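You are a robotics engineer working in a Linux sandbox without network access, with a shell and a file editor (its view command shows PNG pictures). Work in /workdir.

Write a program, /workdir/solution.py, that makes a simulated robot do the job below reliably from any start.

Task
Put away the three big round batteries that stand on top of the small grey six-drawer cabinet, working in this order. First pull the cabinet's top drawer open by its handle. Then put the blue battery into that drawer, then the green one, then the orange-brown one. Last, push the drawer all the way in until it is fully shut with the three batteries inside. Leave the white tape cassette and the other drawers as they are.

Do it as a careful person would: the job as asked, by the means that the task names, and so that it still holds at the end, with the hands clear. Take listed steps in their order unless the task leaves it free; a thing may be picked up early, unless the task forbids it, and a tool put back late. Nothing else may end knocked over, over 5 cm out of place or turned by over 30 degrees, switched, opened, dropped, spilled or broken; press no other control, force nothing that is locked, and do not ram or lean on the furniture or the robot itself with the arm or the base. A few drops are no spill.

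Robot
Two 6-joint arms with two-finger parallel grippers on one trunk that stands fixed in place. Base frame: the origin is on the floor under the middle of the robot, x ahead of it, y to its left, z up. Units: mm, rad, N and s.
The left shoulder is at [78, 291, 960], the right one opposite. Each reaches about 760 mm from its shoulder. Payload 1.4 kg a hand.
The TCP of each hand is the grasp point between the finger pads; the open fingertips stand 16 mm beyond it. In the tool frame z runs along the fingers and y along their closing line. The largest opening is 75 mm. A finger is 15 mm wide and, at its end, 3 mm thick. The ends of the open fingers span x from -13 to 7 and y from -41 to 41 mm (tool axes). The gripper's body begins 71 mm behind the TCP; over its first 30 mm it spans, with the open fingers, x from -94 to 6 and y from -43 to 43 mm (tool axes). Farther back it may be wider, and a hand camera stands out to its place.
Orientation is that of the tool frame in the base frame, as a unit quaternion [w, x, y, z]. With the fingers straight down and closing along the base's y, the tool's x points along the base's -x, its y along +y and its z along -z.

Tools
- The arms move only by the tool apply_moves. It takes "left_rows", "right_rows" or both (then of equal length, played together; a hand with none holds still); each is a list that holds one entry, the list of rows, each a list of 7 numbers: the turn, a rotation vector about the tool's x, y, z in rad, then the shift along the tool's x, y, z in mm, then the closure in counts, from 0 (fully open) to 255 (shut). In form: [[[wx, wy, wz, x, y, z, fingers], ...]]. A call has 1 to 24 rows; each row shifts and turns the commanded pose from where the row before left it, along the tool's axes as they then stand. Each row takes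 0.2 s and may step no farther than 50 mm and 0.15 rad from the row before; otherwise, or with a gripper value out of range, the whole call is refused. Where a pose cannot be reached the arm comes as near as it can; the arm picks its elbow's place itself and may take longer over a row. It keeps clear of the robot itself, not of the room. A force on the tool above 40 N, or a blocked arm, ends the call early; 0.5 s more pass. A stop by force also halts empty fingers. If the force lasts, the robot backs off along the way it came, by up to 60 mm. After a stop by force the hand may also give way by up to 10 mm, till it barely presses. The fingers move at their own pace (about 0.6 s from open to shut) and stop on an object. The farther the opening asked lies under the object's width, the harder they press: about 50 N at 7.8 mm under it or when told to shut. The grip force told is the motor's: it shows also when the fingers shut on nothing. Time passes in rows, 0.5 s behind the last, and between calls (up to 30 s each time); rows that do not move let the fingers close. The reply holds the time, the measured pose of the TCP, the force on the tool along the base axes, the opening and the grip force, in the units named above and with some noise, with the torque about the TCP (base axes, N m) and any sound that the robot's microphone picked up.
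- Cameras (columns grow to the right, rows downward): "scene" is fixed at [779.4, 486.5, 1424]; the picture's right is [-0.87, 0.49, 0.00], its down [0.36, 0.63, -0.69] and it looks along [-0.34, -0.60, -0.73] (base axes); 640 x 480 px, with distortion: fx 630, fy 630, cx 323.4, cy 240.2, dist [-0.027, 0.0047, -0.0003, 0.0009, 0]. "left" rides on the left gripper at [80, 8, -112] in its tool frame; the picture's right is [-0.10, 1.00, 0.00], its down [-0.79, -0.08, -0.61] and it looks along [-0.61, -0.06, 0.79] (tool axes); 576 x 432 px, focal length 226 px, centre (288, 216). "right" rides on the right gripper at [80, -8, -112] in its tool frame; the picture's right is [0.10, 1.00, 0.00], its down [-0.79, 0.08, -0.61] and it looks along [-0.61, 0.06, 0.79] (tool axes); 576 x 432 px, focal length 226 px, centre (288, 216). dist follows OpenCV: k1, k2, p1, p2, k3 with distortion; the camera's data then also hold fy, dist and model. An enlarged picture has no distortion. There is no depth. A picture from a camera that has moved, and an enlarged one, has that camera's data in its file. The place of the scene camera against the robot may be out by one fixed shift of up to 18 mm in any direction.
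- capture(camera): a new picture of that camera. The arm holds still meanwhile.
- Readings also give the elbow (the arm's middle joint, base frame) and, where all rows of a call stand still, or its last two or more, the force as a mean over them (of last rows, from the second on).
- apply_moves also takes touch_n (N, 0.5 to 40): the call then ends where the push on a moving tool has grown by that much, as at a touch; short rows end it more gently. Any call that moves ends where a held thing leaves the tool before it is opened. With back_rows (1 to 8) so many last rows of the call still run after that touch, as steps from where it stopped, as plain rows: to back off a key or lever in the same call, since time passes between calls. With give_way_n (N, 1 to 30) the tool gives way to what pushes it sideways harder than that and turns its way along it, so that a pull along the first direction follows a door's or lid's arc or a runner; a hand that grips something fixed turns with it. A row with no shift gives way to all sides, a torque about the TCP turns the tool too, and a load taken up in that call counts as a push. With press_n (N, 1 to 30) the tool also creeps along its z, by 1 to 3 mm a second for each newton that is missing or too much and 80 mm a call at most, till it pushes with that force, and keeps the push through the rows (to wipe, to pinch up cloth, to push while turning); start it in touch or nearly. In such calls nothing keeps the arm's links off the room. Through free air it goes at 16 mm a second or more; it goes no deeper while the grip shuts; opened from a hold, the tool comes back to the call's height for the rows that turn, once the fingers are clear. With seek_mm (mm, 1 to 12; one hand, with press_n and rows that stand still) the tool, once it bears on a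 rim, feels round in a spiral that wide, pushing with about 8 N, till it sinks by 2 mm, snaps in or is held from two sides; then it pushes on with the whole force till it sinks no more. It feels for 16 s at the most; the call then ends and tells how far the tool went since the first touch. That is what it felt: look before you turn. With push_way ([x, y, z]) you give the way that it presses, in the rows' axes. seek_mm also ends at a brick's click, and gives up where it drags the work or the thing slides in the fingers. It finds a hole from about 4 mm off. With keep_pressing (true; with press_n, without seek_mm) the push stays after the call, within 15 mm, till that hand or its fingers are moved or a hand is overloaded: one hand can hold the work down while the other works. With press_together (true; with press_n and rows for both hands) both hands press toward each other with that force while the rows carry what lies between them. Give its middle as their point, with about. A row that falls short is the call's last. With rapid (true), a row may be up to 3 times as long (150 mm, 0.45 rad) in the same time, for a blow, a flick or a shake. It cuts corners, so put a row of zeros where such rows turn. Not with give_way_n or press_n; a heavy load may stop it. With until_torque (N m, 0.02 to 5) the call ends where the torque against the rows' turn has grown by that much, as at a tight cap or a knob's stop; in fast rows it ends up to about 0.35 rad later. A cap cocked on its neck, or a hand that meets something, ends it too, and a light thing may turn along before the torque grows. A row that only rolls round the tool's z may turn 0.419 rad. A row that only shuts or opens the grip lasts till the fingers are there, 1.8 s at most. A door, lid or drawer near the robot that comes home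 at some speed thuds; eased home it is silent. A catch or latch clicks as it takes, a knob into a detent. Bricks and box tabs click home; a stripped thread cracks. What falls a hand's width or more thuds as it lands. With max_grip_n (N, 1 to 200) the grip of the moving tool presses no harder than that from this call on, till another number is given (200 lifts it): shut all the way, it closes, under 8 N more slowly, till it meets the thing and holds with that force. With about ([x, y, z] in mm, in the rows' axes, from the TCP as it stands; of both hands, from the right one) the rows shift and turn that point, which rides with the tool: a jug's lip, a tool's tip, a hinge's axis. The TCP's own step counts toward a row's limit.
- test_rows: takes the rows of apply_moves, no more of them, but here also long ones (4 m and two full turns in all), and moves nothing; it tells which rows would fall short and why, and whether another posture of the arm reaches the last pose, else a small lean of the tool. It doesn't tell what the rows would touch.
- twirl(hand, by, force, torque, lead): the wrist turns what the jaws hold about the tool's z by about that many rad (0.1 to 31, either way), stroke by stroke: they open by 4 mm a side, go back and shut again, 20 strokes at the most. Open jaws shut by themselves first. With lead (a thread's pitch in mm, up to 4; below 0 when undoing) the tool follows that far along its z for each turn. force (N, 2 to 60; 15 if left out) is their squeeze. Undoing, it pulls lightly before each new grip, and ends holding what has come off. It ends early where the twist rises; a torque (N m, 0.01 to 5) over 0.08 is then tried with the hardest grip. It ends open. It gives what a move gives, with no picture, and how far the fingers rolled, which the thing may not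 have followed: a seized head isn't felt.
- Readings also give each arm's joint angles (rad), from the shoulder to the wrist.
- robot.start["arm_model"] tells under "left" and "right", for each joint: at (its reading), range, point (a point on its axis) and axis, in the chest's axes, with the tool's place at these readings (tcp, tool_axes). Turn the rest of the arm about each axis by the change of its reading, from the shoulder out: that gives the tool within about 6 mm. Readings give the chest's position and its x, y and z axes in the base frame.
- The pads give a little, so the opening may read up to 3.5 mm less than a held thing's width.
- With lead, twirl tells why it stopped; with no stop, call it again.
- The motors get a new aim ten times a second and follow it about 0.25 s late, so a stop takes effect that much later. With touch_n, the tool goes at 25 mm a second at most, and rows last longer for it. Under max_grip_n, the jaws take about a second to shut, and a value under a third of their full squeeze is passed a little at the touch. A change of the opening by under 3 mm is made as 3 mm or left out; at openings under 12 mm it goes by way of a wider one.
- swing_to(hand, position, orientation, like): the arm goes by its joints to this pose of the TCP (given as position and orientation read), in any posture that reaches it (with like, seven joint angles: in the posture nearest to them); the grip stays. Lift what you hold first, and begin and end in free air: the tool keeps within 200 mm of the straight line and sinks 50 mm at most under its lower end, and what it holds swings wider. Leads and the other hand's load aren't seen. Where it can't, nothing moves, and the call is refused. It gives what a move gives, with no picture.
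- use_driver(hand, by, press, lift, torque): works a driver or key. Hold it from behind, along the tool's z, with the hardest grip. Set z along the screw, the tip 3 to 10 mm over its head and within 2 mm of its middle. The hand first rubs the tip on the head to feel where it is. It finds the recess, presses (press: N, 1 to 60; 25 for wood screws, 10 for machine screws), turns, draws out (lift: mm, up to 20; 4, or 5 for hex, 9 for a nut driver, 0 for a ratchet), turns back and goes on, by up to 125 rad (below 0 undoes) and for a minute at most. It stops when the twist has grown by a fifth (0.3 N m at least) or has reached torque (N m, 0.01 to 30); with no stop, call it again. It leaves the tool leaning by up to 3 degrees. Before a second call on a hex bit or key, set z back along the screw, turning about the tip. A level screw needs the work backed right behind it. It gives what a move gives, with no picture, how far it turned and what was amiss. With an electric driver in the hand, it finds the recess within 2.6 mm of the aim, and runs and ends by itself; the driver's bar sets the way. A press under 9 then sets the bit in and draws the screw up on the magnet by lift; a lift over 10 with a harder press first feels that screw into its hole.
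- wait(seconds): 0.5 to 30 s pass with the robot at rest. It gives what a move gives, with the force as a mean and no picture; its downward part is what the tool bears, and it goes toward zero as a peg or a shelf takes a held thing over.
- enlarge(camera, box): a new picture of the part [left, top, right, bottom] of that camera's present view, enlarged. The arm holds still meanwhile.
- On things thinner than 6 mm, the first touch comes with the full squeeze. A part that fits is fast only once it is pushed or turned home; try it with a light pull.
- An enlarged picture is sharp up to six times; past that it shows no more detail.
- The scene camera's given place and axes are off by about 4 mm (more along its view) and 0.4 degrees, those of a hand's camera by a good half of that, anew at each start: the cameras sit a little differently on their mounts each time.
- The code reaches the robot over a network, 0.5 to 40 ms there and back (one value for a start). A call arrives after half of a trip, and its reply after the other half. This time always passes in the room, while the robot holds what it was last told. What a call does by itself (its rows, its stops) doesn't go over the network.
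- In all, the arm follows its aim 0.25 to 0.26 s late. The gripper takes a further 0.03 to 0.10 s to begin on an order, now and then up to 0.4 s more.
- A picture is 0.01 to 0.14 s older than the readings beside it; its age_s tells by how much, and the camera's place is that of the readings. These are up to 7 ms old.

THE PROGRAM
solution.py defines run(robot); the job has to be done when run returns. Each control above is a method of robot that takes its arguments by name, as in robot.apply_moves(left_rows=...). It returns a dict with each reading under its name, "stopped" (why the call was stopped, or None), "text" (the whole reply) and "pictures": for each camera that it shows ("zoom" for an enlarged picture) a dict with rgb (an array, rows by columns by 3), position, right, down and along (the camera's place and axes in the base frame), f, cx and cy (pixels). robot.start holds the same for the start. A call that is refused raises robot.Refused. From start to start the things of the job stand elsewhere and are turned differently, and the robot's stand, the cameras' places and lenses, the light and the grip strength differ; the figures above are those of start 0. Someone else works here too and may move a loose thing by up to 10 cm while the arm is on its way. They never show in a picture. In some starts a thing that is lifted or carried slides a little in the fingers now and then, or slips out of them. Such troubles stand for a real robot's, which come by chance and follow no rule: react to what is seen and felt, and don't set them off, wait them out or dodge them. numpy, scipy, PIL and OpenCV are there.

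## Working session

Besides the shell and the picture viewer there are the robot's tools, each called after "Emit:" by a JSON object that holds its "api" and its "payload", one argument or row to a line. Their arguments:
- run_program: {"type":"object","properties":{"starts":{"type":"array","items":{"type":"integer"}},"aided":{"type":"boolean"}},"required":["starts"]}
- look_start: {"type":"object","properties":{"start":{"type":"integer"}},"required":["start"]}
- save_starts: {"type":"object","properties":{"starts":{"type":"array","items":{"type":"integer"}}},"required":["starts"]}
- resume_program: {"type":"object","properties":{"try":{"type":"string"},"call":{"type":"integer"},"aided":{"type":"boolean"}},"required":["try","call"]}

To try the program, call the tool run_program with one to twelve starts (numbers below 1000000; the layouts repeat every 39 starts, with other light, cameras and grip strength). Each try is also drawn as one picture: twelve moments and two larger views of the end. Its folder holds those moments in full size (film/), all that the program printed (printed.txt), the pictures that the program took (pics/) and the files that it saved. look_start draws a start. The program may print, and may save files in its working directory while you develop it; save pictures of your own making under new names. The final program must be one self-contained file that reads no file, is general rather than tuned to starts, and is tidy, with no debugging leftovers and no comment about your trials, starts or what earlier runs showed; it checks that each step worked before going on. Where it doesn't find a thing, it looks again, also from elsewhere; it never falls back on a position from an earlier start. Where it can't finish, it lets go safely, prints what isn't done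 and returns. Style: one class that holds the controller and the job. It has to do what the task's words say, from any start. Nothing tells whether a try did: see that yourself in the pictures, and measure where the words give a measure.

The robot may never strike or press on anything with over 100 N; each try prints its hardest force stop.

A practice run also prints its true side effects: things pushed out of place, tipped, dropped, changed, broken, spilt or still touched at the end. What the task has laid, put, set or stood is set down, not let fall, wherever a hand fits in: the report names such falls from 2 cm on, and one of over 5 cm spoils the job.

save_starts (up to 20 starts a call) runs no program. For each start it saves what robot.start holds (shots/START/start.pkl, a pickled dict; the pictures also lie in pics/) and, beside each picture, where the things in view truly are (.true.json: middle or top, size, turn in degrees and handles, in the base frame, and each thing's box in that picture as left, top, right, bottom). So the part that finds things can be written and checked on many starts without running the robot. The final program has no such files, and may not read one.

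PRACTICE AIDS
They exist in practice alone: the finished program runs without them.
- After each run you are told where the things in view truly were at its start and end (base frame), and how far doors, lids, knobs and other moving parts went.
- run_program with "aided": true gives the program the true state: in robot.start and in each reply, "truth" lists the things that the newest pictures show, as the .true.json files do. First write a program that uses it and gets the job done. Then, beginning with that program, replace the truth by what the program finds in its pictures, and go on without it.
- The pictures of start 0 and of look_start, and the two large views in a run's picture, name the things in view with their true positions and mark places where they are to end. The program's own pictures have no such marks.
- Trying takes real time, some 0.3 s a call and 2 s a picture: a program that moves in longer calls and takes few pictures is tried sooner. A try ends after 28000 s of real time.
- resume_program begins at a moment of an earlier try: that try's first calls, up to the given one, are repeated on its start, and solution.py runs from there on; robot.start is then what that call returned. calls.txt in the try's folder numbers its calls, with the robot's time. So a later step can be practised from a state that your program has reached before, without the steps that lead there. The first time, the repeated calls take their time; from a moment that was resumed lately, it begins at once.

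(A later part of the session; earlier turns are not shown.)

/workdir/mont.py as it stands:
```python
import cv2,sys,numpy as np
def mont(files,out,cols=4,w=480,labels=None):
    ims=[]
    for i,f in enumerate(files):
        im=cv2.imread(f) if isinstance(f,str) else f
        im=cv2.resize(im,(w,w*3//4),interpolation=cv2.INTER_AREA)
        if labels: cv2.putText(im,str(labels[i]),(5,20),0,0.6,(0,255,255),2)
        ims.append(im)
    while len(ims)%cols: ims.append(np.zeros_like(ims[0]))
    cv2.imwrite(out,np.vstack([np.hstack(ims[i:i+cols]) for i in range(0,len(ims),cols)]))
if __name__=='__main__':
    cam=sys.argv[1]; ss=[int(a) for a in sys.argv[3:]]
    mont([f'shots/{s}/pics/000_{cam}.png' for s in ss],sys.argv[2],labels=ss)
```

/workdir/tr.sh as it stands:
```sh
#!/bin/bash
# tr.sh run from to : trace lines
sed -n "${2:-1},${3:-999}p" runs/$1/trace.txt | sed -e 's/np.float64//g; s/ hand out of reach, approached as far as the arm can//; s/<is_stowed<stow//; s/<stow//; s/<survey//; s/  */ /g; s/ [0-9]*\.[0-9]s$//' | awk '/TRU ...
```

```bash
cd /workdir && cat src/h_job.py
```

```text
    # -------------------------------------------------------------- the job

    def lookout(self, hand, heading, target):
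        """A high pose, with the elbow not behind the shoulder, from which a hand's camera
        looks at a point; all in the base frame."""
        spot = self.shoulder[hand] + turn_about(Z, heading) @ [self.LOOKOUT_REACH, 0, -40]
        out = target - spot
        tilt = np.arctan2(np.hypot(*out[:2]) + 120, 50 - out[2]) - np.radians(16)
        twist = (np.arctan2(out[1], out[0]) - heading + np.pi) % (2 * np.pi) - np.pi
        return pose(spot, aim(heading + np.clip(twist, -0.9, 0.9), np.clip(tilt, 0.1, 0.6)))

    def travel(self, hand, goal):
        """Move high over everything, and nearer the cabinet where the robot is in its own way."""
        here = self.true_pose(hand)
        ways = [[goal], *([nudged(halfway(here, goal), by * X), goal] for by in (60, 130)),
                *([nudged(here, by * X), nudged(goal, by * X), goal] for by in (60, 130))]
        self.move(hand, next((way for way in ways if self.can_pass(hand, way)), [goal]))

    def park(self, hand, x=120.0, aside=290.0):
        """Raise an empty hand and take it back to where it overlooks the cabinet from its own side."""
        for forward in (0, 60, 140):
            height = self.true_pose(hand)[2, 3] - TOP
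            if height < 115:
                self.shift(hand, [forward, 0, 145 - height], 30)
        self.opening[hand] = FULL_OPENING
        across = (aside if hand == "left" else -aside) - self.shoulder_at(hand)[1]
        heading = self.state[2] + np.arcsin(np.clip(across / self.LOOKOUT_REACH, -0.75, 0.75))
        goal = self.true_pose(hand, self.lookout(hand, heading, carry(self.cabinet(), [x, 0, TOP])))
        if not is_near(goal, self.true_pose(hand), 25, 0.08):
            self.travel(hand, goal)

    def find_cabinet(self):
        """Find the cabinet, and with it the errors of the cameras and the hands. Returns whether it was found."""
        near = batteries_spot([make_view(self.robot.start["pictures"][name], name) for name in ("scene", *HANDS)])
        for swing, bearing in ((0, 0), (0.25, 0.6), (-0.25, -0.6), (0, 0)):
            target = turn_about(Z, bearing) @ [680, 0, TOP] if near is None else near
            for hand in HANDS:
                self.opening[hand] = FULL_OPENING
                out = target - self.shoulder[hand]
                self.play(hand, [self.lookout(hand, np.arctan2(out[1], out[0]) + swing, target)], 45)
            self.state, self.covariance = np.zeros(len(self.SIGMAS)), np.diag(self.SIGMAS ** 2)
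            views = [self.picture(name, None if near is None else near, 800) for name in ("scene", *HANDS)]
            near = batteries_spot(views)
            if near is not None and self.agree_on_cabinet(views, near):
                return True
        return False

    def agree_on_cabinet(self, views, near):
        """Take the guess of the cabinet's place that the pictures bear out best; two must show it clearly."""
        best = (0, None, None)
        for view in views:
            for camera in cabinet_guesses(view, near, 0.007 if view["name"] == "scene" else 0.05)[:2]:
                axes = view["camera"][:3, :3] @ camera[:3, :3].T
                heading = np.arctan2(axes[1, 0], axes[0, 0])
                self.state, self.covariance = np.zeros(len(self.SIGMAS)), np.diag(self.SIGMAS ** 2)
                self.state[:3] = *(view["camera"][:3, 3] - turn_about(Z, heading) @ camera[:3, 3])[:2], heading
                supports = [self.calibrate(view, camera)]
                if supports[0]:
                    supports += [self.calibrate(other) for other in views if other is not view]
                if sum(support > 60 for support in supports) >= 2 and sum(supports) > best[0]:
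                    best = sum(supports), self.state, self.covariance
            if best[0] > 270:
                break
        if best[0]:
            _, self.state, self.covariance = best
        return bool(best[0])

    def take_handle(self, hand, roll, lean):
        """Shut the fingers on the handle's bar. Returns whether they have it."""
        grip = self.handle_pose(self.slide, roll, lean)
        above, clear, before = self.handle_approach(grip)
        self.opening[hand] = 40.0 if self.slide < 60 else 32.0
        self.travel(hand, above)
        self.look(hand)
        self.move(hand, [clear, before], 30)
        self.look(hand)
        self.settle(hand, before, 3.0, 2)
        self.shift(hand, grip[:3, 3] - self.true_pose(hand)[:3, 3], 12)
        if self.settle(hand, grip, 3.0, 3) < 11 and abs(self.grip(hand, 0) - BAR) < 4:
            return True
        self.leave_handle(hand)
        return False

    def slide_in_hand(self, hand):
        tool = self.true_pose(hand)
        return -HANDLE_OUT - carry(tool, 2 * Z)[0]

    def leave_handle(self, hand):
        """Stop pulling or pushing, let go, and draw the fingers out upward."""
        lead = difference(self.command[hand], self.read_pose(hand))
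        self.play(hand, [nudged(self.command[hand], -0.7 * lead[:3], -0.7 * lead[3:])])
        self.grip(hand, 36.0 if self.slide_in_hand(hand) < 60 else 30.0)
        above, clear, before = self.handle_approach(self.true_pose(hand))
        for corner, step in ((before, 14), (nudged(clear, 5 * Z), 20), (above, 30)):
            self.shift(hand, corner[:3, 3] - self.true_pose(hand)[:3, 3], step)

    def survey(self, x=120.0, aside=290.0):
        """Look at the cabinet with both hands out of the way. Returns the pictures."""
        for hand in HANDS:
            self.park(hand, x, aside)
        return self.look_round()

    def unlatch(self, hand):
        """Pull harder step by step, steering the force along the runners. Returns whether the catch has let go."""
        step = np.array([-28.0, 0, -7])
        for _ in range(14):
            if self.slide_in_hand(hand) > self.CATCH_RANGE or self.shift(hand, step, 3):
                break
            force = self.reading[hand + "_ft_force"] @ self.cabinet()[:3, :3]
            step = np.r_[-9, np.clip(0.45 * force[1:], -7, 7)]
        return self.slide_in_hand(hand) > self.CATCH_RANGE

    def open_drawer(self):
        """Pull the drawer out as far as an arm can. Returns whether it is seen to be open wide enough."""
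        self.note_things(self.survey())
        slides = np.r_[self.slide, np.arange(self.WIDE_OPEN + 10, max(self.slide, 85), -10)[::-1]]
        plan = self.plan_handle(slides)
        if plan is None or plan[3] < 3:
            return self.slide > self.OPEN_ENOUGH
        hand, roll, lean, count = plan
        wanted, felt = slides[count - 2], None
        if self.take_handle(hand, roll, lean):
            if self.unlatch(hand):
                slides = np.linspace(min(self.slide_in_hand(hand) + 35, wanted), wanted, 20)
                self.play(hand, self.as_read(hand, np.array([self.handle_pose(s, roll, lean) for s in slides])), 13)
            self.slide = max(self.slide_in_hand(hand), 0)
            felt = self.slide if abs(self.width(hand) - BAR) < 4 and self.slide > self.CATCH_RANGE else None
            self.leave_handle(hand)
        seen = self.measure_slide(self.survey(-self.slide / 3))
        self.slide = felt if felt is not None and abs((seen or 0) - felt) > 10 else seen or 0.0
        return self.slide > max(wanted - 45, self.OPEN_ENOUGH)

    def is_stowed(self, name):
        """Look for a battery, again from other places if it isn't seen, and tell whether it is in the drawer.
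        One that left the hand over the drawer may have rolled out of sight under the cabinet's top."""
        for x, aside in ((120, 290), (-self.slide / 2, 290), (120, 200), (0, 200)):
            views = self.survey(x, aside)
            self.slide = self.measure_slide(views) or self.slide
            if name in self.note_things(views):
                return in_drawer(self.cells[name])
        if name in self.cells and -self.slide < self.cells[name][0, 3] < 0 and abs(self.cells[name][1, 3]) < INNER_Y:
            return True
        raise InterruptedError(f"the {name} battery is nowhere to be seen")

    def close_look(self, hand, name, doubt=5.0):
        """Correct the hand's place by how its camera sees a battery. Returns whether that is about where it was."""
        cell = self.cells[name]
        view = self.picture(hand, cell[:3, 3], 110 + 6 * doubt)
        camera, blobs = self.camera_of(view), colour_blobs(view, COLOURS[name], self.grey[hand])[:3]
        view = self.hide_others(view, camera, name, blobs, np.linalg.norm((cell - camera)[:3, 3]) - CELL_RADIUS)
        freedoms = np.diag([doubt] * 3 + [0, 0, 0.3])[[0, 1, 2] if is_standing(cell) else [0, 1, 2, 5]]
        for blob in blobs:
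            fit = fit_cell(view, camera, blob, cell, freedoms, self.slide)
            error = cell[:3, 3] - fit[:3, 3]
            if overlap(view, camera, blob, fit, self.slide) > 0.8 and np.linalg.norm(error) < 3.2 * doubt:
                self.sighted[hand] = self.sighted[hand] + self.cabinet()[:3, :3] @ error
                self.cells[name] = nudged(fit, error)
                return True
        return False

    def hover(self, plan):
        """Bring the hand over a battery and look again. Returns the plan as it then stands, None if it is void."""
        hand, name = plan.hand, plan.name
        for _ in range(3):
            hover = self.hover_over(hand, plan.tool)
            self.opening[hand] = plan.opening
            self.travel(hand, nudged(hover, max(min(self.true_pose(hand)[2, 3], TOP + 160) - hover[2, 3], 0) * Z))
            self.move(hand, [hover])
            views = [self.look(hand), self.look("scene", np.array([DEPTH / 2, 0, TOP]), 600)]
            self.grey[hand], expected = grey_of(views[0], self.camera_of(views[0])), self.cells[name]
            if name not in self.note_things(views) or self.is_news(name, expected, 25):
                return None
            seen = self.close_look(hand, name)
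            plan = self.plan_pick(name, [hand])
            if plan is None:
                return None
            if seen and is_near(self.hover_over(hand, plan.tool), self.true_pose(hand), 35, 0.25):
                return plan
        return None

    def shut_on(self, hand, name, firm):
        """Shut the fingers on a battery, lightly if only their ends reach it, and note the hold if they have it."""
        held = as_held(self.true_pose(hand), self.cells[name])
        wanted = held_width(held)
        if not firm:
            self.grip(hand, wanted + 12)
        width = self.grip(hand, 0) if firm else self.grip(hand, wanted - 6, self.LIGHT_GRIP)
        if abs(width - wanted) < 4.5 and self.reading[hand + "_finger_force"] > self.LIGHT_GRIP / 3:
            self.hold = SimpleNamespace(hand=hand, name=name, cell=held, firm=firm)
        else:
            self.grip(hand, min(wanted + 25, FULL_OPENING))

    def lower_by_sight(self, plan, margin, outward):
        """With the arm kept stretched, bring the wrist down to its height by the shoulder and then
        the fingers down round a battery by the wrist. Returns whether they got there."""
        hand, grasp, sighted = plan.hand, plan.tool, self.sighted[plan.hand]
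        wrist = -TCP_FROM_WRIST - WRIST_LINK * Z
        before, blind, braced = np.inf, 0, False
        for attempt in range(18):
            self.reading = self.robot.wait(seconds=0.5)
            self.sighted[hand] = sighted
            blind = 0 if self.close_look(hand, plan.name, 10) else blind + 1
            if blind > 1:
                break
            if blind:
                continue
            miss = self.true_pose(hand) - grasp
            aside, height = -miss[:3, 3] @ grasp[:3, 1], miss[2, 3] if braced else carry(miss, wrist)[2] + 3
            drop = min(0.8 * height + 3 * np.sign(height) * (abs(height - before) < 0.7), 14)
            if not braced and height > 2.5:
                self.shift(hand, aside * grasp[:3, 1] - drop * Z + 15 * outward, 4, margin)
            elif not braced:
                self.take_up_play(hand, margin)
                braced = True
            elif not -5 < height < 1.5:
                self.swing(hand, WRIST, aside, -drop, margin)
            elif abs(aside) > 1.5 + 0.15 * attempt:
                self.swing(hand, WRIST, aside, 0, margin)
            else:
                return True
            before = height
        return False

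    def draw_nearer(self, outward):
        """Slide a lightly held battery over the top toward the shoulder, as far as the way is free, and let go."""
        hand, name = self.hold.hand, self.hold.name
        balls = np.concatenate([gripper_balls(hand, FULL_OPENING), cell_balls(self.hold.cell)])
        steps = np.arange(8, 49, 4)[:, None] * (0.15 * Z - outward)
        free = clearance(nudged(self.true_pose(hand), steps), balls, [], self.cylinders(name)) > 6
        if not self.shift(hand, steps[max(np.cumprod(free).sum() - 1, 0)], 3):
            self.swing(hand, WRIST, 0, -max(self.height_held(), 0), self.STEADY_MARGIN)
        self.cells[name], self.hold = self.true_pose(hand) @ self.hold.cell, None
        self.grip(hand, 2 * CELL_RADIUS + 25)

    def pick_stretched(self, plan):
        """Take a battery at the end of the arm's reach, where the readings are poor, or else draw it nearer."""
        hand, grasp, sighted = plan.hand, plan.tool, self.sighted[plan.hand]
        outward, margin = unit((grasp[:3, 3] - self.shoulder_at(hand)) * [1, 1, 0]), self.stretch_limit(hand, grasp)[1]
        above = nudged(grasp, 32 * Z - 10 * outward, -0.04 * grasp[:3, 1])
        self.move(hand, [self.hover_over(hand, grasp), above], 15)
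        self.shift(hand, 60 * outward, margin=margin)
        if self.lower_by_sight(plan, margin, outward):
            bite = plan.bite + difference(self.true_pose(hand), grasp)[:3] @ outward
            self.shut_on(hand, plan.name, min(plan.bite, bite - 1.5) > self.FIRM_BITE)
        if self.hold and not self.hold.firm:
            self.draw_nearer(outward)
        self.take_up_play(hand, margin)
        self.shift(hand, 30 * Z - 10 * outward, 6)
        self.sighted[hand] = sighted

    def pick(self, first):
        """Try to take a battery; a miss is noted, so that the next plan differs."""
        plan = self.hover(first)
        if plan is not None:
            hand, grasp = plan.hand, plan.tool
            self.opening[hand] = plan.opening
            if self.room(hand, grasp)[1] < self.LEAST_SLACK:
                self.pick_stretched(plan)
            else:
                self.move(hand, [self.hover_over(hand, grasp), nudged(grasp, 6 * Z)], 15)
                if self.close_look(hand, plan.name) or not is_standing(self.cells[plan.name]):
                    self.settle(hand, grasp)
                    self.shut_on(hand, plan.name, True)
        if not self.hold:
            self.misses.append(plan or first)

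    def still_held(self):
        """Whether the battery is still in the fingers; notes how it sits in them now."""
        hold, hand = self.hold, self.hold.hand
        if self.width(hand) < 2 * CELL_RADIUS - 8.5:
            self.cells[hold.name], self.hold = self.true_pose(hand) @ hold.cell, None
            return False
        view = self.picture(hand, carry(self.true_pose(hand), hold.cell[:3, 3]), 150)
        freedoms = np.diag([6, 1.5, 6, 0, 0.15, 0])[[0, 1, 2, 4]]
        for blob in colour_blobs(view, COLOURS[hold.name], self.grey[hand])[:1]:
            fit = fit_cell(view, self.mount[hand], blob, hold.cell, freedoms, None)
            if overlap(view, self.mount[hand], blob, fit, None) > 0.8:
                hold.cell = fit
        return True

    def height_held(self):
        """How far the held battery is above the cabinet's top."""
        return carry(self.true_pose(self.hold.hand), cell_balls(self.hold.cell)[:, :3])[:, 2].min() - TOP

    def plan_carry(self, levels):
        """Corners of a way to set the held battery down and its pose there, or None."""
        hand, name, held = self.hold.hand, self.hold.name, self.hold.cell
        tool = self.true_pose(hand)
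        balls = np.concatenate([gripper_balls(hand, self.width(hand)), cell_balls(held)])
        start = nudged(tool, -self.height_held() * Z)
        for level in levels:
            plans = self.place_plans(hand, name, tool, held, level)
            for _, goal, cell in plans[:8]:
                way = self.route(hand, start, goal, balls, name)
                if way and self.can_pass(hand, [*way, way[-2]]):
                    return way, cell
        return None

    def set_down(self, cell):
        """Lower the held battery onto the place of `cell` till it bears, and let go."""
        hand, goal = self.hold.hand, cell @ inverse(self.hold.cell)
        above = nudged(goal, (self.true_pose(hand) - goal)[2, 3] * Z)
        self.move(hand, [above], 20)
        self.settle(hand, above, 3.0, 2)
        self.shift(hand, (goal - self.true_pose(hand))[:3, 3] + 10 * Z, 15)
        if not self.still_held():
            return
        goal = cell @ inverse(self.hold.cell)
        if self.settle(hand, nudged(goal, 10 * Z), 3.0, 3) > 14:
            raise InterruptedError("the way down is blocked")
        drop = self.true_pose(hand)[2, 3] - goal[2, 3] - 1
        for by in (drop, 4, 4, 4, 4, 4):
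            before = self.true_pose(hand)[2, 3]
            self.shift(hand, -by * Z, 4)
            after = self.true_pose(hand)[2, 3]
            if by != drop and before - after < by / 2 and after < goal[2, 3] + 5:
                break
        self.grip(hand, self.release_opening(self.hold.cell))
        self.moved.append(self.hold.name)
        self.cells[self.hold.name], self.hold = cell, None

    def put(self, levels):
        """Carry the held battery to the first of these levels that it can be set down on with this grip."""
        hold, planned_for, cell = self.hold, None, self.cells[self.hold.name]
        for _ in range(3):
            if self.height_held() < self.RISES[0] - 8:
                self.shift(hold.hand, (self.RISES[0] + 8 - self.height_held()) * Z, 7)
        for _ in range(4):
            if not self.still_held():
                return
            if planned_for is not None and is_near(hold.cell, planned_for, 5, 0.08):
                break
            plan = self.plan_carry(levels)
            if plan is None:
                break
            (way, cell), planned_for = plan, hold.cell
            self.move(hold.hand, way[:-1], 20)
            self.look(hold.hand)
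        self.set_down(cell)

    def stow(self, name):
        """Bring a battery a step nearer to its place. Returns whether it is found to be in the drawer."""
        if self.hold:
            self.put((TOP,))
        if self.is_stowed(name):
            return True
        if self.slide < self.OPEN_ENOUGH:
            self.open_drawer()
            return False
        plan = self.next_pick(name)
        if plan is None:
            raise InterruptedError(f"the {name} battery cannot be reached")
        self.pick(plan)
        if self.hold:
            self.put((FLOOR, TOP) if self.hold.name == name else (TOP,))
        return False

    def shut_drawer(self):
        """Push the drawer home. Returns whether it was felt to stop there and is seen to be shut."""
        for hand in HANDS:
            self.park(hand)
        plan, home = self.plan_handle(np.linspace(self.slide, -10, 12)), False
        if plan is not None and self.take_handle(*plan[:3]):
            hand, roll, lean, _ = plan
            slides = np.r_[np.arange(self.slide, 30, -11), np.arange(min(self.slide, 30), -7, -4)]
            self.play(hand, self.as_read(hand, np.array([self.handle_pose(s, roll, lean) for s in slides])))
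            for _ in range(9):
                before = self.slide_in_hand(hand)
                stopped = self.shift(hand, 6 * X, 3)
                self.slide = max(self.slide_in_hand(hand), 0)
                home = self.slide < 3 and (bool(stopped) or before - self.slide_in_hand(hand) < 2)
                if home or stopped:
                    break
            self.leave_handle(hand)
        seen = self.measure_slide(self.survey())
        self.slide = seen or min(self.slide, PANEL)
        return home and seen is None

    def withdraw(self):
        """Lower what is held till it bears, let go, and take the hands clear."""
        if self.hold:
            hand = self.hold.hand
            for _ in range(20):
                if self.shift(hand, -10 * Z, 5) or difference(self.read_pose(hand), self.command[hand])[2] > 12:
                    break
            self.grip(hand, self.width(hand) + 15)
        for hand in HANDS:
            with contextlib.suppress(InterruptedError, self.robot.Refused):
                self.park(hand)

    def persist(self, attempt, tries):
        """Repeat an attempt till it tells that its step is done, or meets one trouble thrice. Returns whether it is."""
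        self.misses, self.moved, troubles = [], [], collections.Counter()
        for _ in range(tries):
            try:
                if attempt():
                    return True
            except (InterruptedError, self.robot.Refused) as trouble:
                print(f"An attempt was broken off: {trouble}.")
                troubles[str(trouble)] += 1
                if max(troubles.values()) == 3:
                    break
        return False

    def run(self):
        if not self.find_cabinet():
            print("The cabinet was not found. Nothing is done.")
            return
        steps = [("open the top drawer", self.open_drawer, 5),
                 *((f"put the {name} battery in", functools.partial(self.stow, name), 12) for name in COLOURS),
                 ("shut the drawer", self.shut_drawer, 4)]
        for index, (step, attempt, tries) in enumerate(steps):
            if not self.persist(attempt, tries):
                self.withdraw()
                print(f"Not done: {'; '.join(step[0] for step in steps[index:])}.")
                return
            print(f"Done: {step}.")


def run(robot):
    BatteryJob(robot).run()
```

```bash
cd /workdir && ls -d runs/*start19 runs/*start58 runs/*start97 runs/*start11 runs/*start50 runs/*start89; cat devwrap.py; cat dbg.py | head -60; cat jb.py | head -60
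```

```text
runs/012_start11
runs/016_start11
runs/017_start11
runs/018_start11
runs/021_start11
runs/022_start11
runs/024_start11
runs/025_start11
runs/026_start11
runs/027_start11
runs/028_start11
runs/028_start19
runs/029_start19
runs/030_start19
runs/031_start19
runs/032_start19
runs/033_start19
runs/034_start19
runs/035_start19
runs/036_start19
runs/037_start19
runs/038_start19
runs/039_start19
runs/044_start11
runs/044_start19
runs/048_start19
runs/049_start50
runs/050_start50
runs/052_start19
runs/052_start50
runs/054_start58
runs/054_start89
runs/054_start97


# ======== dev wrapper (never in the final program)
import pickle, time, traceback
np.set_printoptions(precision=1,suppress=True,linewidth=170)
class Spy:
    def __init__(s,robot):
        s.r=robot; s.start=robot.start; s.Refused=robot.Refused; s.log=[]; s.truth={}; s.n=0; s.f=open('trace.txt','w'); s.job=None; s.C=None; s.note(robot.start); s.tc=[]; s.moves=[]
    def p(s,*a): print(*a,file=s.f,flush=True)
    def note(s,r):
        t=r.get('truth') or []
        for x in t:
            if x['name']=='top manuals cabinet drawer':
                a=-np.array(x['axis']); a/=np.linalg.norm(a); o=np.array(x['handles'][0])+(40+x['now'])*a; o[2]=0
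                if s.C is None: s.C=pose(o,turn(np.arctan2(a[1],a[0])*Z))
                s.truth['slide']=x['now']
        c=[x for x in t if x['name']=='d cell']
        if c and s.C is not None: s.truth['cells']=[(*carry(inverse(s.C),x['centre']).round().astype(int).tolist(),x['tilt']) for x in c]
    def __getattr__(s,k):
        def call(**a):
            r=getattr(s.r,k)(**a); s.n+=1; old=str(s.truth); s.note(r); j=s.job
            import sys; f=sys._getframe(1); st=[]
            while f:
                if f.f_code.co_name not in('w','run','persist','<listcomp>') and 'self' in f.f_locals and f.f_locals['self'] is j: st.append(f.f_code.co_name)
                f=f.f_back
            st='<'.join(x for x in st if x not in('play','picture'))
            if k=='apply_moves':
                h='left' if 'left_rows' in a else 'right'; q0=j.read_pose(h); j.reading=r; T=j.true_pose(h); c=j.command[h]; cs=[c]
                for w in a[h+'_rows'][0]: c=c@pose(w[3:6],turn(w[:3])); cs.append(c)
                s.moves.append(dict(n=s.n,h=h,st=st,before=q0,cmds=np.array(cs),read=j.read_pose(h),q=r[h+'_joint angles'],F=r[h+'_ft_force']))
                ex=[l for l in r['text'].split('\n') if not l.startswith(('left_','right_','chest','time','stops so far')) and 'joints allow' not in l]
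                s.p(s.n,r['time'],h[0],len(a[h+'_rows'][0]),st,T[:3,3],'F',np.round(r[h+'_ft_force']).astype(int),'w',r[h+'_width'],*ex)
            elif k=='test_rows' and 'every row' not in r['text']: s.p(s.n,'test',list(a)[0][0],r['text'][r['text'].find('(row'):][:50])
            for c,p in (r.get('pictures') or {}).items():
                q=dict(p); q['rgb']=cv2.imencode('.webp',p['rgb'],[cv2.IMWRITE_WEBP_QUALITY,97])[1]
                s.log.append(dict(n=s.n,cam=a.get('camera',c),pic=q,st=st,truth=dict(s.truth),state=j.state.copy(),cov=j.covariance.copy(),slide=j.slide,cells=dict(j.cells),holding=j.hold and (j.hold.hand,j.hold.cell),sighted=dict(j.sighted),read={x:y for x,y in j.reading.items() if x not in('pictures','text','truth')}))
            if str(s.truth)!=old: s.p('   TRUTH',s.n,s.truth)
            return r
        return call
def run(robot):
    s=Spy(robot); j=s.job=BatteryJob(s); s.p('   TRUTH',s.truth)
    def wrap(name,fmt):
        if not hasattr(j,name): return
        g=getattr(j,name)
        def w(*a,**k):
            t=time.process_time(); r=g(*a,**k); o=fmt(r,*a)
            if o is not None: s.p('  >',name,o,f'{time.process_time()-t:.1f}s')
            return r
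        setattr(j,name,w)
    def cs(c): return f"{(c[:3,3]-6.7*c[:3,2])}{'' if is_standing(c) else ' L'+str(round(np.degrees(np.arctan2(c[1,2],c[0,2]))))}"
    def ts(T): return f"{T[:3,3]} az {np.degrees(np.arctan2(-T[0,1],T[1,1])):.0f} tilt {np.degrees(np.arccos(-T[2,2])):.0f}"
    def cal(r,v,*a):
        return f"{s.n} {v['name']} {r:.0f} "+(f"{j.state[j.PARTS[v['name']]][6:9]} {np.degrees(j.state[j.PARTS[v['name']]][:6])}" if v['name']!='scene' else '')
    wrap('calibrate',cal)
    wrap('find_cabinet',lambda r:f"{j.state[:2]} {np.degrees(j.state[2]):.1f} err {difference(j.cabinet(),s.C)[:2] if s.C is not None else ''}")
    wrap('note_things',lambda r,*a:' '.join(f"{n[0]}{'' if n in r else '?'}{cs(c)}" for n,c in j.cells.items())+f' cass {j.cassette}')
    wrap('close_look',lambda r,h,n,*a:f'{r} {ts(j.true_pose(h))} s {j.sighted[h]}')
    wrap('plan_pick',lambda r,*a:r and f'{r.hand} {ts(r.tool)} bite {r.bite:.0f} open {r.opening:.0f} room {j.room(r.hand,r.tool)[1]:.0f} lim {np.array(j.stretch_limit(r.hand,r.tool)[1:])} {r.name[0]} m{r.merit:.0f}' or 'None')
    wrap('plan_handle',lambda r,sl:r and f'{r[0]} {np.degrees(r[1:3])} {sl[r[3]-1]}' or 'None')
    wrap('measure_slide',lambda r,*a:f'{r}')
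    wrap('plan_carry',lambda r,*a:r and f'{ts(r[0][-1])} via {r[0][1][:3,3]} cell {cs(r[1])}' or 'None')
    wrap('still_held',lambda r,*a:f"{r} "+(f"{j.hold.cell[:3,3]} tilt {np.degrees(np.arctan2(j.hold.cell[0,2],-j.hold.cell[2,2])):.1f}" if j.hold else ''))
    exec(DEV_HOOK,globals(),dict(j=j,s=s))
    try: j.run()
    except Exception: s.p(traceback.format_exc()); print(traceback.format_exc()[-600:])
    finally: pickle.dump(dict(log=s.log,moves=s.moves,C=s.C,mount=j.mount,shoulder=j.shoulder),open('log.pkl','wb'))
DEV_HOOK=''
import glob,pickle,json,time,sys
from mont import mont
_s=''.join(open(_f).read() for _f in sorted(glob.glob('/workdir/src/[a-y]_*.py'))); open('/tmp/all.py','w').write(_s); exec(compile(_s,'/tmp/all.py','exec'))
np.set_printoptions(precision=1,suppress=True,linewidth=170)
def true_cab(truth):
    t=[t for t in truth if t['name'].startswith('top man')][0]; a=-np.array(t['axis']); a/=np.linalg.norm(a)
    o=np.array(t['handles'][0])+(40+t['now'])*a; o[2]=0
    return pose(o,turn(np.arctan2(a[1],a[0])*Z))
def shot(s):
    return pickle.load(open(f'/workdir/shots/{s}/start.pkl','rb')),json.load(open(f'/workdir/shots/{s}/pics/000_scene.true.json'))['things']
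def draw(view,cam,slide=0,im=None,col=(0,0,255)):
    im=view['rgb'][...,::-1].copy() if im is None else im
    m,h,s=edge_pieces(cam[:3,3],slide)[:3]
    for u in project(view,cam,m):
        if np.isfinite(u).all() and abs(u).max()<2000: cv2.circle(im,(round(u[0]*16),round(u[1]*16)),20,col,-1,cv2.LINE_AA,4)
    return im
def rpose(r,h):
    q=r[h+'_orientation']; return pose(r[h+'_position'],Rotation.from_quat([*q[1:],q[0]]).as_matrix())
def dd(a,b):
    d=difference(a,b); d[3:]=np.degrees(d[3:]); return d
def load(run):
    L=pickle.load(open(f'/workdir/runs/{run}/log.pkl','rb'))
    j=BatteryJob.__new__(BatteryJob); j.mount=L['mount']; j.shoulder=L['shoulder']; L['j']=j
    st=L.get('first_twists') or {h:arm_posture(j.shoulder[h],next((m['before'] for m in L['moves'] if m['h']==h)))[2] for h in HANDS}; j.first_twists=st
    return L
def entry(L,n):
    e=[e for e in L['log'] if e['n']==n][0]; j=L['j']; p=dict(e['pic']); p['rgb']=cv2.imdecode(p['rgb'],1)
    v=make_view(p,e['cam']); j.state=e['state'].copy(); j.covariance=e['cov'].copy(); j.slide=e['slide']; j.cells=dict(e['cells']); j.reading=e['read']; j.sighted=dict(e.get('sighted') or dict.fromkeys(HANDS,np.zeros(3)))
    if e['cam']!='scene': hide_gripper(v,j.mount[e['cam']],j.width(e['cam']))
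    return v,e
def dots(im,px,col=(0,0,255),r=1.2):
    for u in px:
        if np.isfinite(u).all() and abs(u).max()<2000: cv2.circle(im,(round(u[0]*16),round(u[1]*16)),int(r*16),col,-1,cv2.LINE_AA,4)
    return im
from dbg import *
def job(run,n):
    L=load(run); j=L['j']; entry(L,min((e['n'] for e in L['log']),key=lambda h:abs(h-n)))
    st=pickle.load(open('/workdir/shots/0/start.pkl','rb')); j0=BatteryJob(SimpleNamespace(start=st)); j.limits=j0.limits; j.misses=[]; j.moved=[]; j.cassette=None
    return j
```

```bash
cd /workdir && W=170 ./tr.sh 054_start89 | grep -vE "calibrate|park|travel" | sed -n 95,190p
```

```text
109 133.2 l 5 shift<set_down<put [-83.1 42. 560.7] F [-2 3 2] w 30.4
 TRUTH 109 {'slide': 228.4, 'cells': [(-80, -22, 545, 0), (-83, 40, 546, 1), (221, -5, 650, 0)]}
110 134.5 l 4 shift<set_down<put [-80.3 39.7 560.1] F [-2 1 4] w 30.4
 TRUTH 110 {'slide': 228.3, 'cells': [(-80, -22, 545, 0), (-80, 38, 546, 0), (221, -5, 650, 0)]}
111 136.9 l 4 grip<set_down<put [-80.2 39.7 560.3] F [-1 -1 0] w 54.4
 TRUTH 111 {'slide': 228.4, 'cells': [(-80, -22, 545, 0), (-80, 38, 545, 0), (221, -5, 650, 0)]}
 > measure_slide 228.0
 > note_things b[-80.2 -21.9 545.9] g[-81.2 36.8 545.9] o[220.6 -5.3 649.8] cass [340.8 -0. 640. ]
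 > measure_slide 228.0
 > note_things b[-80.5 -22.1 545.9] g[-81.3 36.2 545.9] o[220.6 -5.6 649.8] cass [340.8 -0. 640. ]
 > plan_pick right [202.2 -11.5 684.7] az 18 tilt 73 bite -4 open 75 room -0 lim [5.8] o m17
123 151.6 r 4 move<hover<pick [178.6 -21. 759.9] F [-4 -2 2] w 75.0
 > note_things b[-79.3 -21.9 546. ] g[-79.5 32.2 546. ] o[222.6 -3.4 649.7] cass [340.4 -0.1 640. ]
 > close_look True [180.6 -20. 757.8] az 18 tilt 73 s [ 2.1 1.1 -1.7]
 > plan_pick right [207.2 -8.4 684.7] az 18 tilt 73 bite -1 open 75 room -0 lim [4.4] o m31
127 154.6 r 8 move<pick_stretched<pick [197. -14.1 715.8] F [-6 -3 4] w 75.0
128 157.5 r 12 shift<pick_stretched<pick [219.6 -6.4 718.7] F [2 0 1] w 75.0
 > close_look True [218.3 -6.5 719.2] az 18 tilt 75 s [ 0.8 1. -1.1]
131 160.6 r 7 shift<lower_by_sight<pick_stretched<pick [213.7 -7.4 703.8] F [-4 -2 3] w 75.0
 > close_look True [213.5 -7.8 704.6] az 18 tilt 75 s [ 0.6 0.4 -0.3]
134 163.6 r 7 shift<lower_by_sight<pick_stretched<pick [210.2 -7.8 695.3] F [-2 -1 3] w 75.0
 > close_look True [210.3 -7.6 695.5] az 18 tilt 75 s [ 0.7 0.5 -0. ]
137 166.3 r 5 shift<lower_by_sight<pick_stretched<pick [208.5 -7.2 692. ] F [-3 -1 3] w 75.0
 > close_look True [208.2 -7. 691.5] az 18 tilt 75 s [ 0.6 0.5 -0.3]
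140 168.7 r 4 swing<take_up_play<lower_by_sight<pick_stretched<pick [208.8 -6.5 692.3] F [-4 -2 2] w 75.0
141 170.1 r 4 swing<take_up_play<lower_by_sight<pick_stretched<pick [208.9 -6.5 692.3] F [-2 -1 1] w 75.0
142 171.4 r 4 swing<take_up_play<lower_by_sight<pick_stretched<pick [208.9 -6.2 692.3] F [ 0 -1 0] w 75.0
143 172.7 r 4 swing<take_up_play<lower_by_sight<pick_stretched<pick [209. -6.1 692. ] F [ 2 0 -1] w 75.0
144 174.1 r 4 swing<take_up_play<lower_by_sight<pick_stretched<pick [209.7 -5.8 692.9] F [ 2 0 -2] w 75.0
145 175.4 r 4 swing<take_up_play<lower_by_sight<pick_stretched<pick [211.2 -5.6 694.8] F [ 3 1 -2] w 75.0
 > close_look True [210. -5.6 694.8] az 18 tilt 76 s [-0.7 0.4 -0.3]
148 178.2 r 6 swing<lower_by_sight<pick_stretched<pick [205.8 -8.1 687.9] F [-2 0 -1] w 75.0
 > close_look True [205.8 -7.7 687.8] az 18 tilt 74 s [-0.7 0.7 -0.5]
151 180.7 r 4 swing<lower_by_sight<pick_stretched<pick [206. -8.2 687.6] F [ 1 0 -1] w 75.0
 > close_look True [206.2 -7.5 687.7] az 18 tilt 74 s [-0.4 1.4 -0.6]
154 183.3 r 5 swing<lower_by_sight<pick_stretched<pick [204. -8.9 683. ] F [ 1 0 -1] w 75.0
 > close_look True [203.7 -8.2 683. ] az 18 tilt 72 s [-0.8 2. -0.7]
157 185.9 r 4 grip<shut_on<pick_stretched<pick [203.4 -8.4 682. ] F [ 2 -1 -3] w 45.0
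158 188.3 r 4 grip<shut_on<pick_stretched<pick [203.4 -8.4 681.5] F [ 2 1 -1] w 26.0
159 190.0 r 4 grip<shut_on<pick_stretched<pick [203.6 -8.5 681.6] F [ 2 1 -2] w 58.0
160 191.3 r 4 swing<take_up_play<pick_stretched<pick [202.2 -9.1 682.1] F [-3 -2 0] w 58.0
161 192.7 r 4 swing<take_up_play<pick_stretched<pick [205.2 -8. 687.1] F [ 3 1 -3] w 58.0
162 195.4 r 11 shift<pick_stretched<pick [193.2 -12.3 711.7] F [ 3 1 -2] w 58.0
 > measure_slide 228.0
 > note_things b[-80.4 -21.9 545.9] g[-81.1 37.7 545.9] o[219.5 -6.2 649.8] cass [340.8 -0. 640. ]
 > plan_pick right [201.8 -11.8 684.7] az 18 tilt 73 bite -3 open 75 room -0 lim [5.9] o m10
171 209.4 r 4 move<hover<pick [177.8 -21.7 761.4] F [-6 -3 3] w 75.0
 > note_things b[-79.3 -21.8 546. ] g[-79.7 33.1 546. ] o[221.9 -3.4 649.6] cass [340.4 -0.1 640. ]
 > close_look True [179.5 -20.9 759.5] az 17 tilt 73 s [ 1.8 0.9 -1.7]
 > plan_pick right [205.9 -8.5 684.7] az 18 tilt 73 bite -1 open 75 room -0 lim [4.7] o m17
175 212.3 r 8 move<pick_stretched<pick [194.9 -14.1 718. ] F [-6 -2 5] w 75.0
176 215.3 r 12 shift<pick_stretched<pick [217.9 -6.1 718.5] F [-4 -2 2] w 75.0
 > close_look True [216.6 -6.1 719.3] az 18 tilt 75 s [ 0.4 0.9 -1. ]
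179 218.3 r 7 shift<lower_by_sight<pick_stretched<pick [212.8 -6.8 706.3] F [-4 -2 3] w 75.0
 > close_look True [213. -7. 706.5] az 18 tilt 75 s [ 0.7 0.7 -0.8]
182 221.4 r 7 shift<lower_by_sight<pick_stretched<pick [209.1 -7.4 692.3] F [-2 -1 3] w 75.0
 > close_look True [208.9 -7.6 692.6] az 18 tilt 75 s [ 0.5 0.5 -0.3]
185 223.8 r 4 swing<take_up_play<lower_by_sight<pick_stretched<pick [208.9 -7.7 693.1] F [-1 0 2] w 75.0
186 225.1 r 4 swing<take_up_play<lower_by_sight<pick_stretched<pick [208.5 -7.7 692.9] F [0 0 0] w 75.0
187 226.5 r 4 swing<take_up_play<lower_by_sight<pick_stretched<pick [209.2 -7.5 693.8] F [ 0 0 -1] w 75.0
188 227.8 r 4 swing<take_up_play<lower_by_sight<pick_stretched<pick [209.7 -7.6 693.8] F [ 0 1 -1] w 75.0
189 229.2 r 4 swing<take_up_play<lower_by_sight<pick_stretched<pick [209.9 -7. 694. ] F [ 2 0 -2] w 75.0
190 230.5 r 4 swing<take_up_play<lower_by_sight<pick_stretched<pick [209.9 -7. 694.1] F [ 4 1 -3] w 75.0
191 231.8 r 4 swing<take_up_play<lower_by_sight<pick_stretched<pick [210.9 -6.2 696.4] F [ 3 1 -3] w 75.0
 > close_look True [209.5 -6.6 695.8] az 18 tilt 76 s [-1. 0.1 -1. ]
194 234.7 r 6 swing<lower_by_sight<pick_stretched<pick [206. -8.3 691.2] F [ 1 1 -2] w 75.0
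 > close_look True [206.7 -7.6 691.1] az 18 tilt 74 s [-0.4 0.8 -1.2]
197 237.3 r 5 swing<lower_by_sight<pick_stretched<pick [205.3 -8.5 687.9] F [ 4 0 -2] w 75.0
 > close_look True [205.3 -8. 687.9] az 18 tilt 73 s [-0.4 1.4 -1.2]
200 239.7 r 4 swing<lower_by_sight<pick_stretched<pick [204.9 -9. 685.5] F [ 3 2 -2] w 75.0
 > close_look True [204.3 -8.6 685.7] az 18 tilt 72 s [-1. 1.7 -1.1]
203 242.4 r 4 grip<shut_on<pick_stretched<pick [204. -8.2 685.9] F [ 3 0 -2] w 45.0
204 244.7 r 4 grip<shut_on<pick_stretched<pick [203.6 -8.6 684.6] F [ 2 1 -3] w 26.0
205 246.2 r 4 grip<shut_on<pick_stretched<pick [203.5 -8.2 685. ] F [ 2 0 -3] w 58.0
206 247.6 r 4 swing<take_up_play<pick_stretched<pick [203.3 -8.1 685. ] F [ 3 0 -3] w 58.0
207 248.9 r 4 swing<take_up_play<pick_stretched<pick [204.5 -8. 687.6] F [-1 0 -2] w 58.0
208 251.7 r 11 shift<pick_stretched<pick [196.6 -10.3 719.3] F [ 5 2 -4] w 58.0
 > measure_slide 228.0
 > note_things b[-80.3 -22.1 545.9] g[-81. 37.5 545.9] o[220.1 -5.6 649.8] cass [340.8 -0.1 640. ]
 > plan_pick right [202. -11.5 684.7] az 18 tilt 73 bite -4 open 75 room -0 lim [5.9] o m-4
217 265.0 r 4 move<hover<pick [178.1 -20.5 760.3] F [-5 -2 3] w 75.0
 > note_things b[-79.3 -21.9 546. ] g[-79.6 32.9 546. ] o[222.1 -3.8 649.9] cass [340.5 -0.2 640. ]
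 > close_look True [180.1 -19.6 758.7] az 18 tilt 73 s [ 2. 0.8 -1.8]
 > plan_pick right [206.8 -8.8 684.7] az 18 tilt 73 bite -1 open 75 room -0 lim [4.5] o m9
221 268.0 r 8 move<pick_stretched<pick [195.6 -13.8 715.6] F [-6 -2 4] w 75.0
222 270.9 r 12 shift<pick_stretched<pick [221.7 -5.4 722.9] F [ 5 1 -1] w 75.0
 > close_look True [219.5 -6.1 723.6] az 18 tilt 76 s [-0. 0.1 -0.8]
225 273.9 r 7 shift<lower_by_sight<pick_stretched<pick [214.7 -7. 707. ] F [-1 -1 2] w 75.0
 > close_look True [214.6 -7.4 707.4] az 18 tilt 75 s [-0.1 -0.3 -0.4]
228 277.0 r 7 shift<lower_by_sight<pick_stretched<pick [208. -8.5 689.6] F [-5 -2 3] w 75.0
 > close_look True [207.4 -9. 690. ] az 18 tilt 75 s [-0.8 -0.9 0. ]
231 279.4 r 4 swing<take_up_play<lower_by_sight<pick_stretched<pick [208.1 -8.6 689.8] F [0 0 0] w 75.0
232 280.8 r 4 swing<take_up_play<lower_by_sight<pick_stretched<pick [207.2 -8.8 688.9] F [-2 0 1] w 75.0
233 282.1 r 4 swing<take_up_play<lower_by_sight<pick_stretched<pick [207.6 -8.6 688.7] F [ 0 0 -2] w 75.0
234 283.4 r 4 swing<take_up_play<lower_by_sight<pick_stretched<pick [207.2 -8.7 689.2] F [ 2 0 -3] w 75.0
235 284.8 r 4 swing<take_up_play<lower_by_sight<pick_stretched<pick [207.9 -8.5 690.1] F [ 3 2 -3] w 75.0
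```

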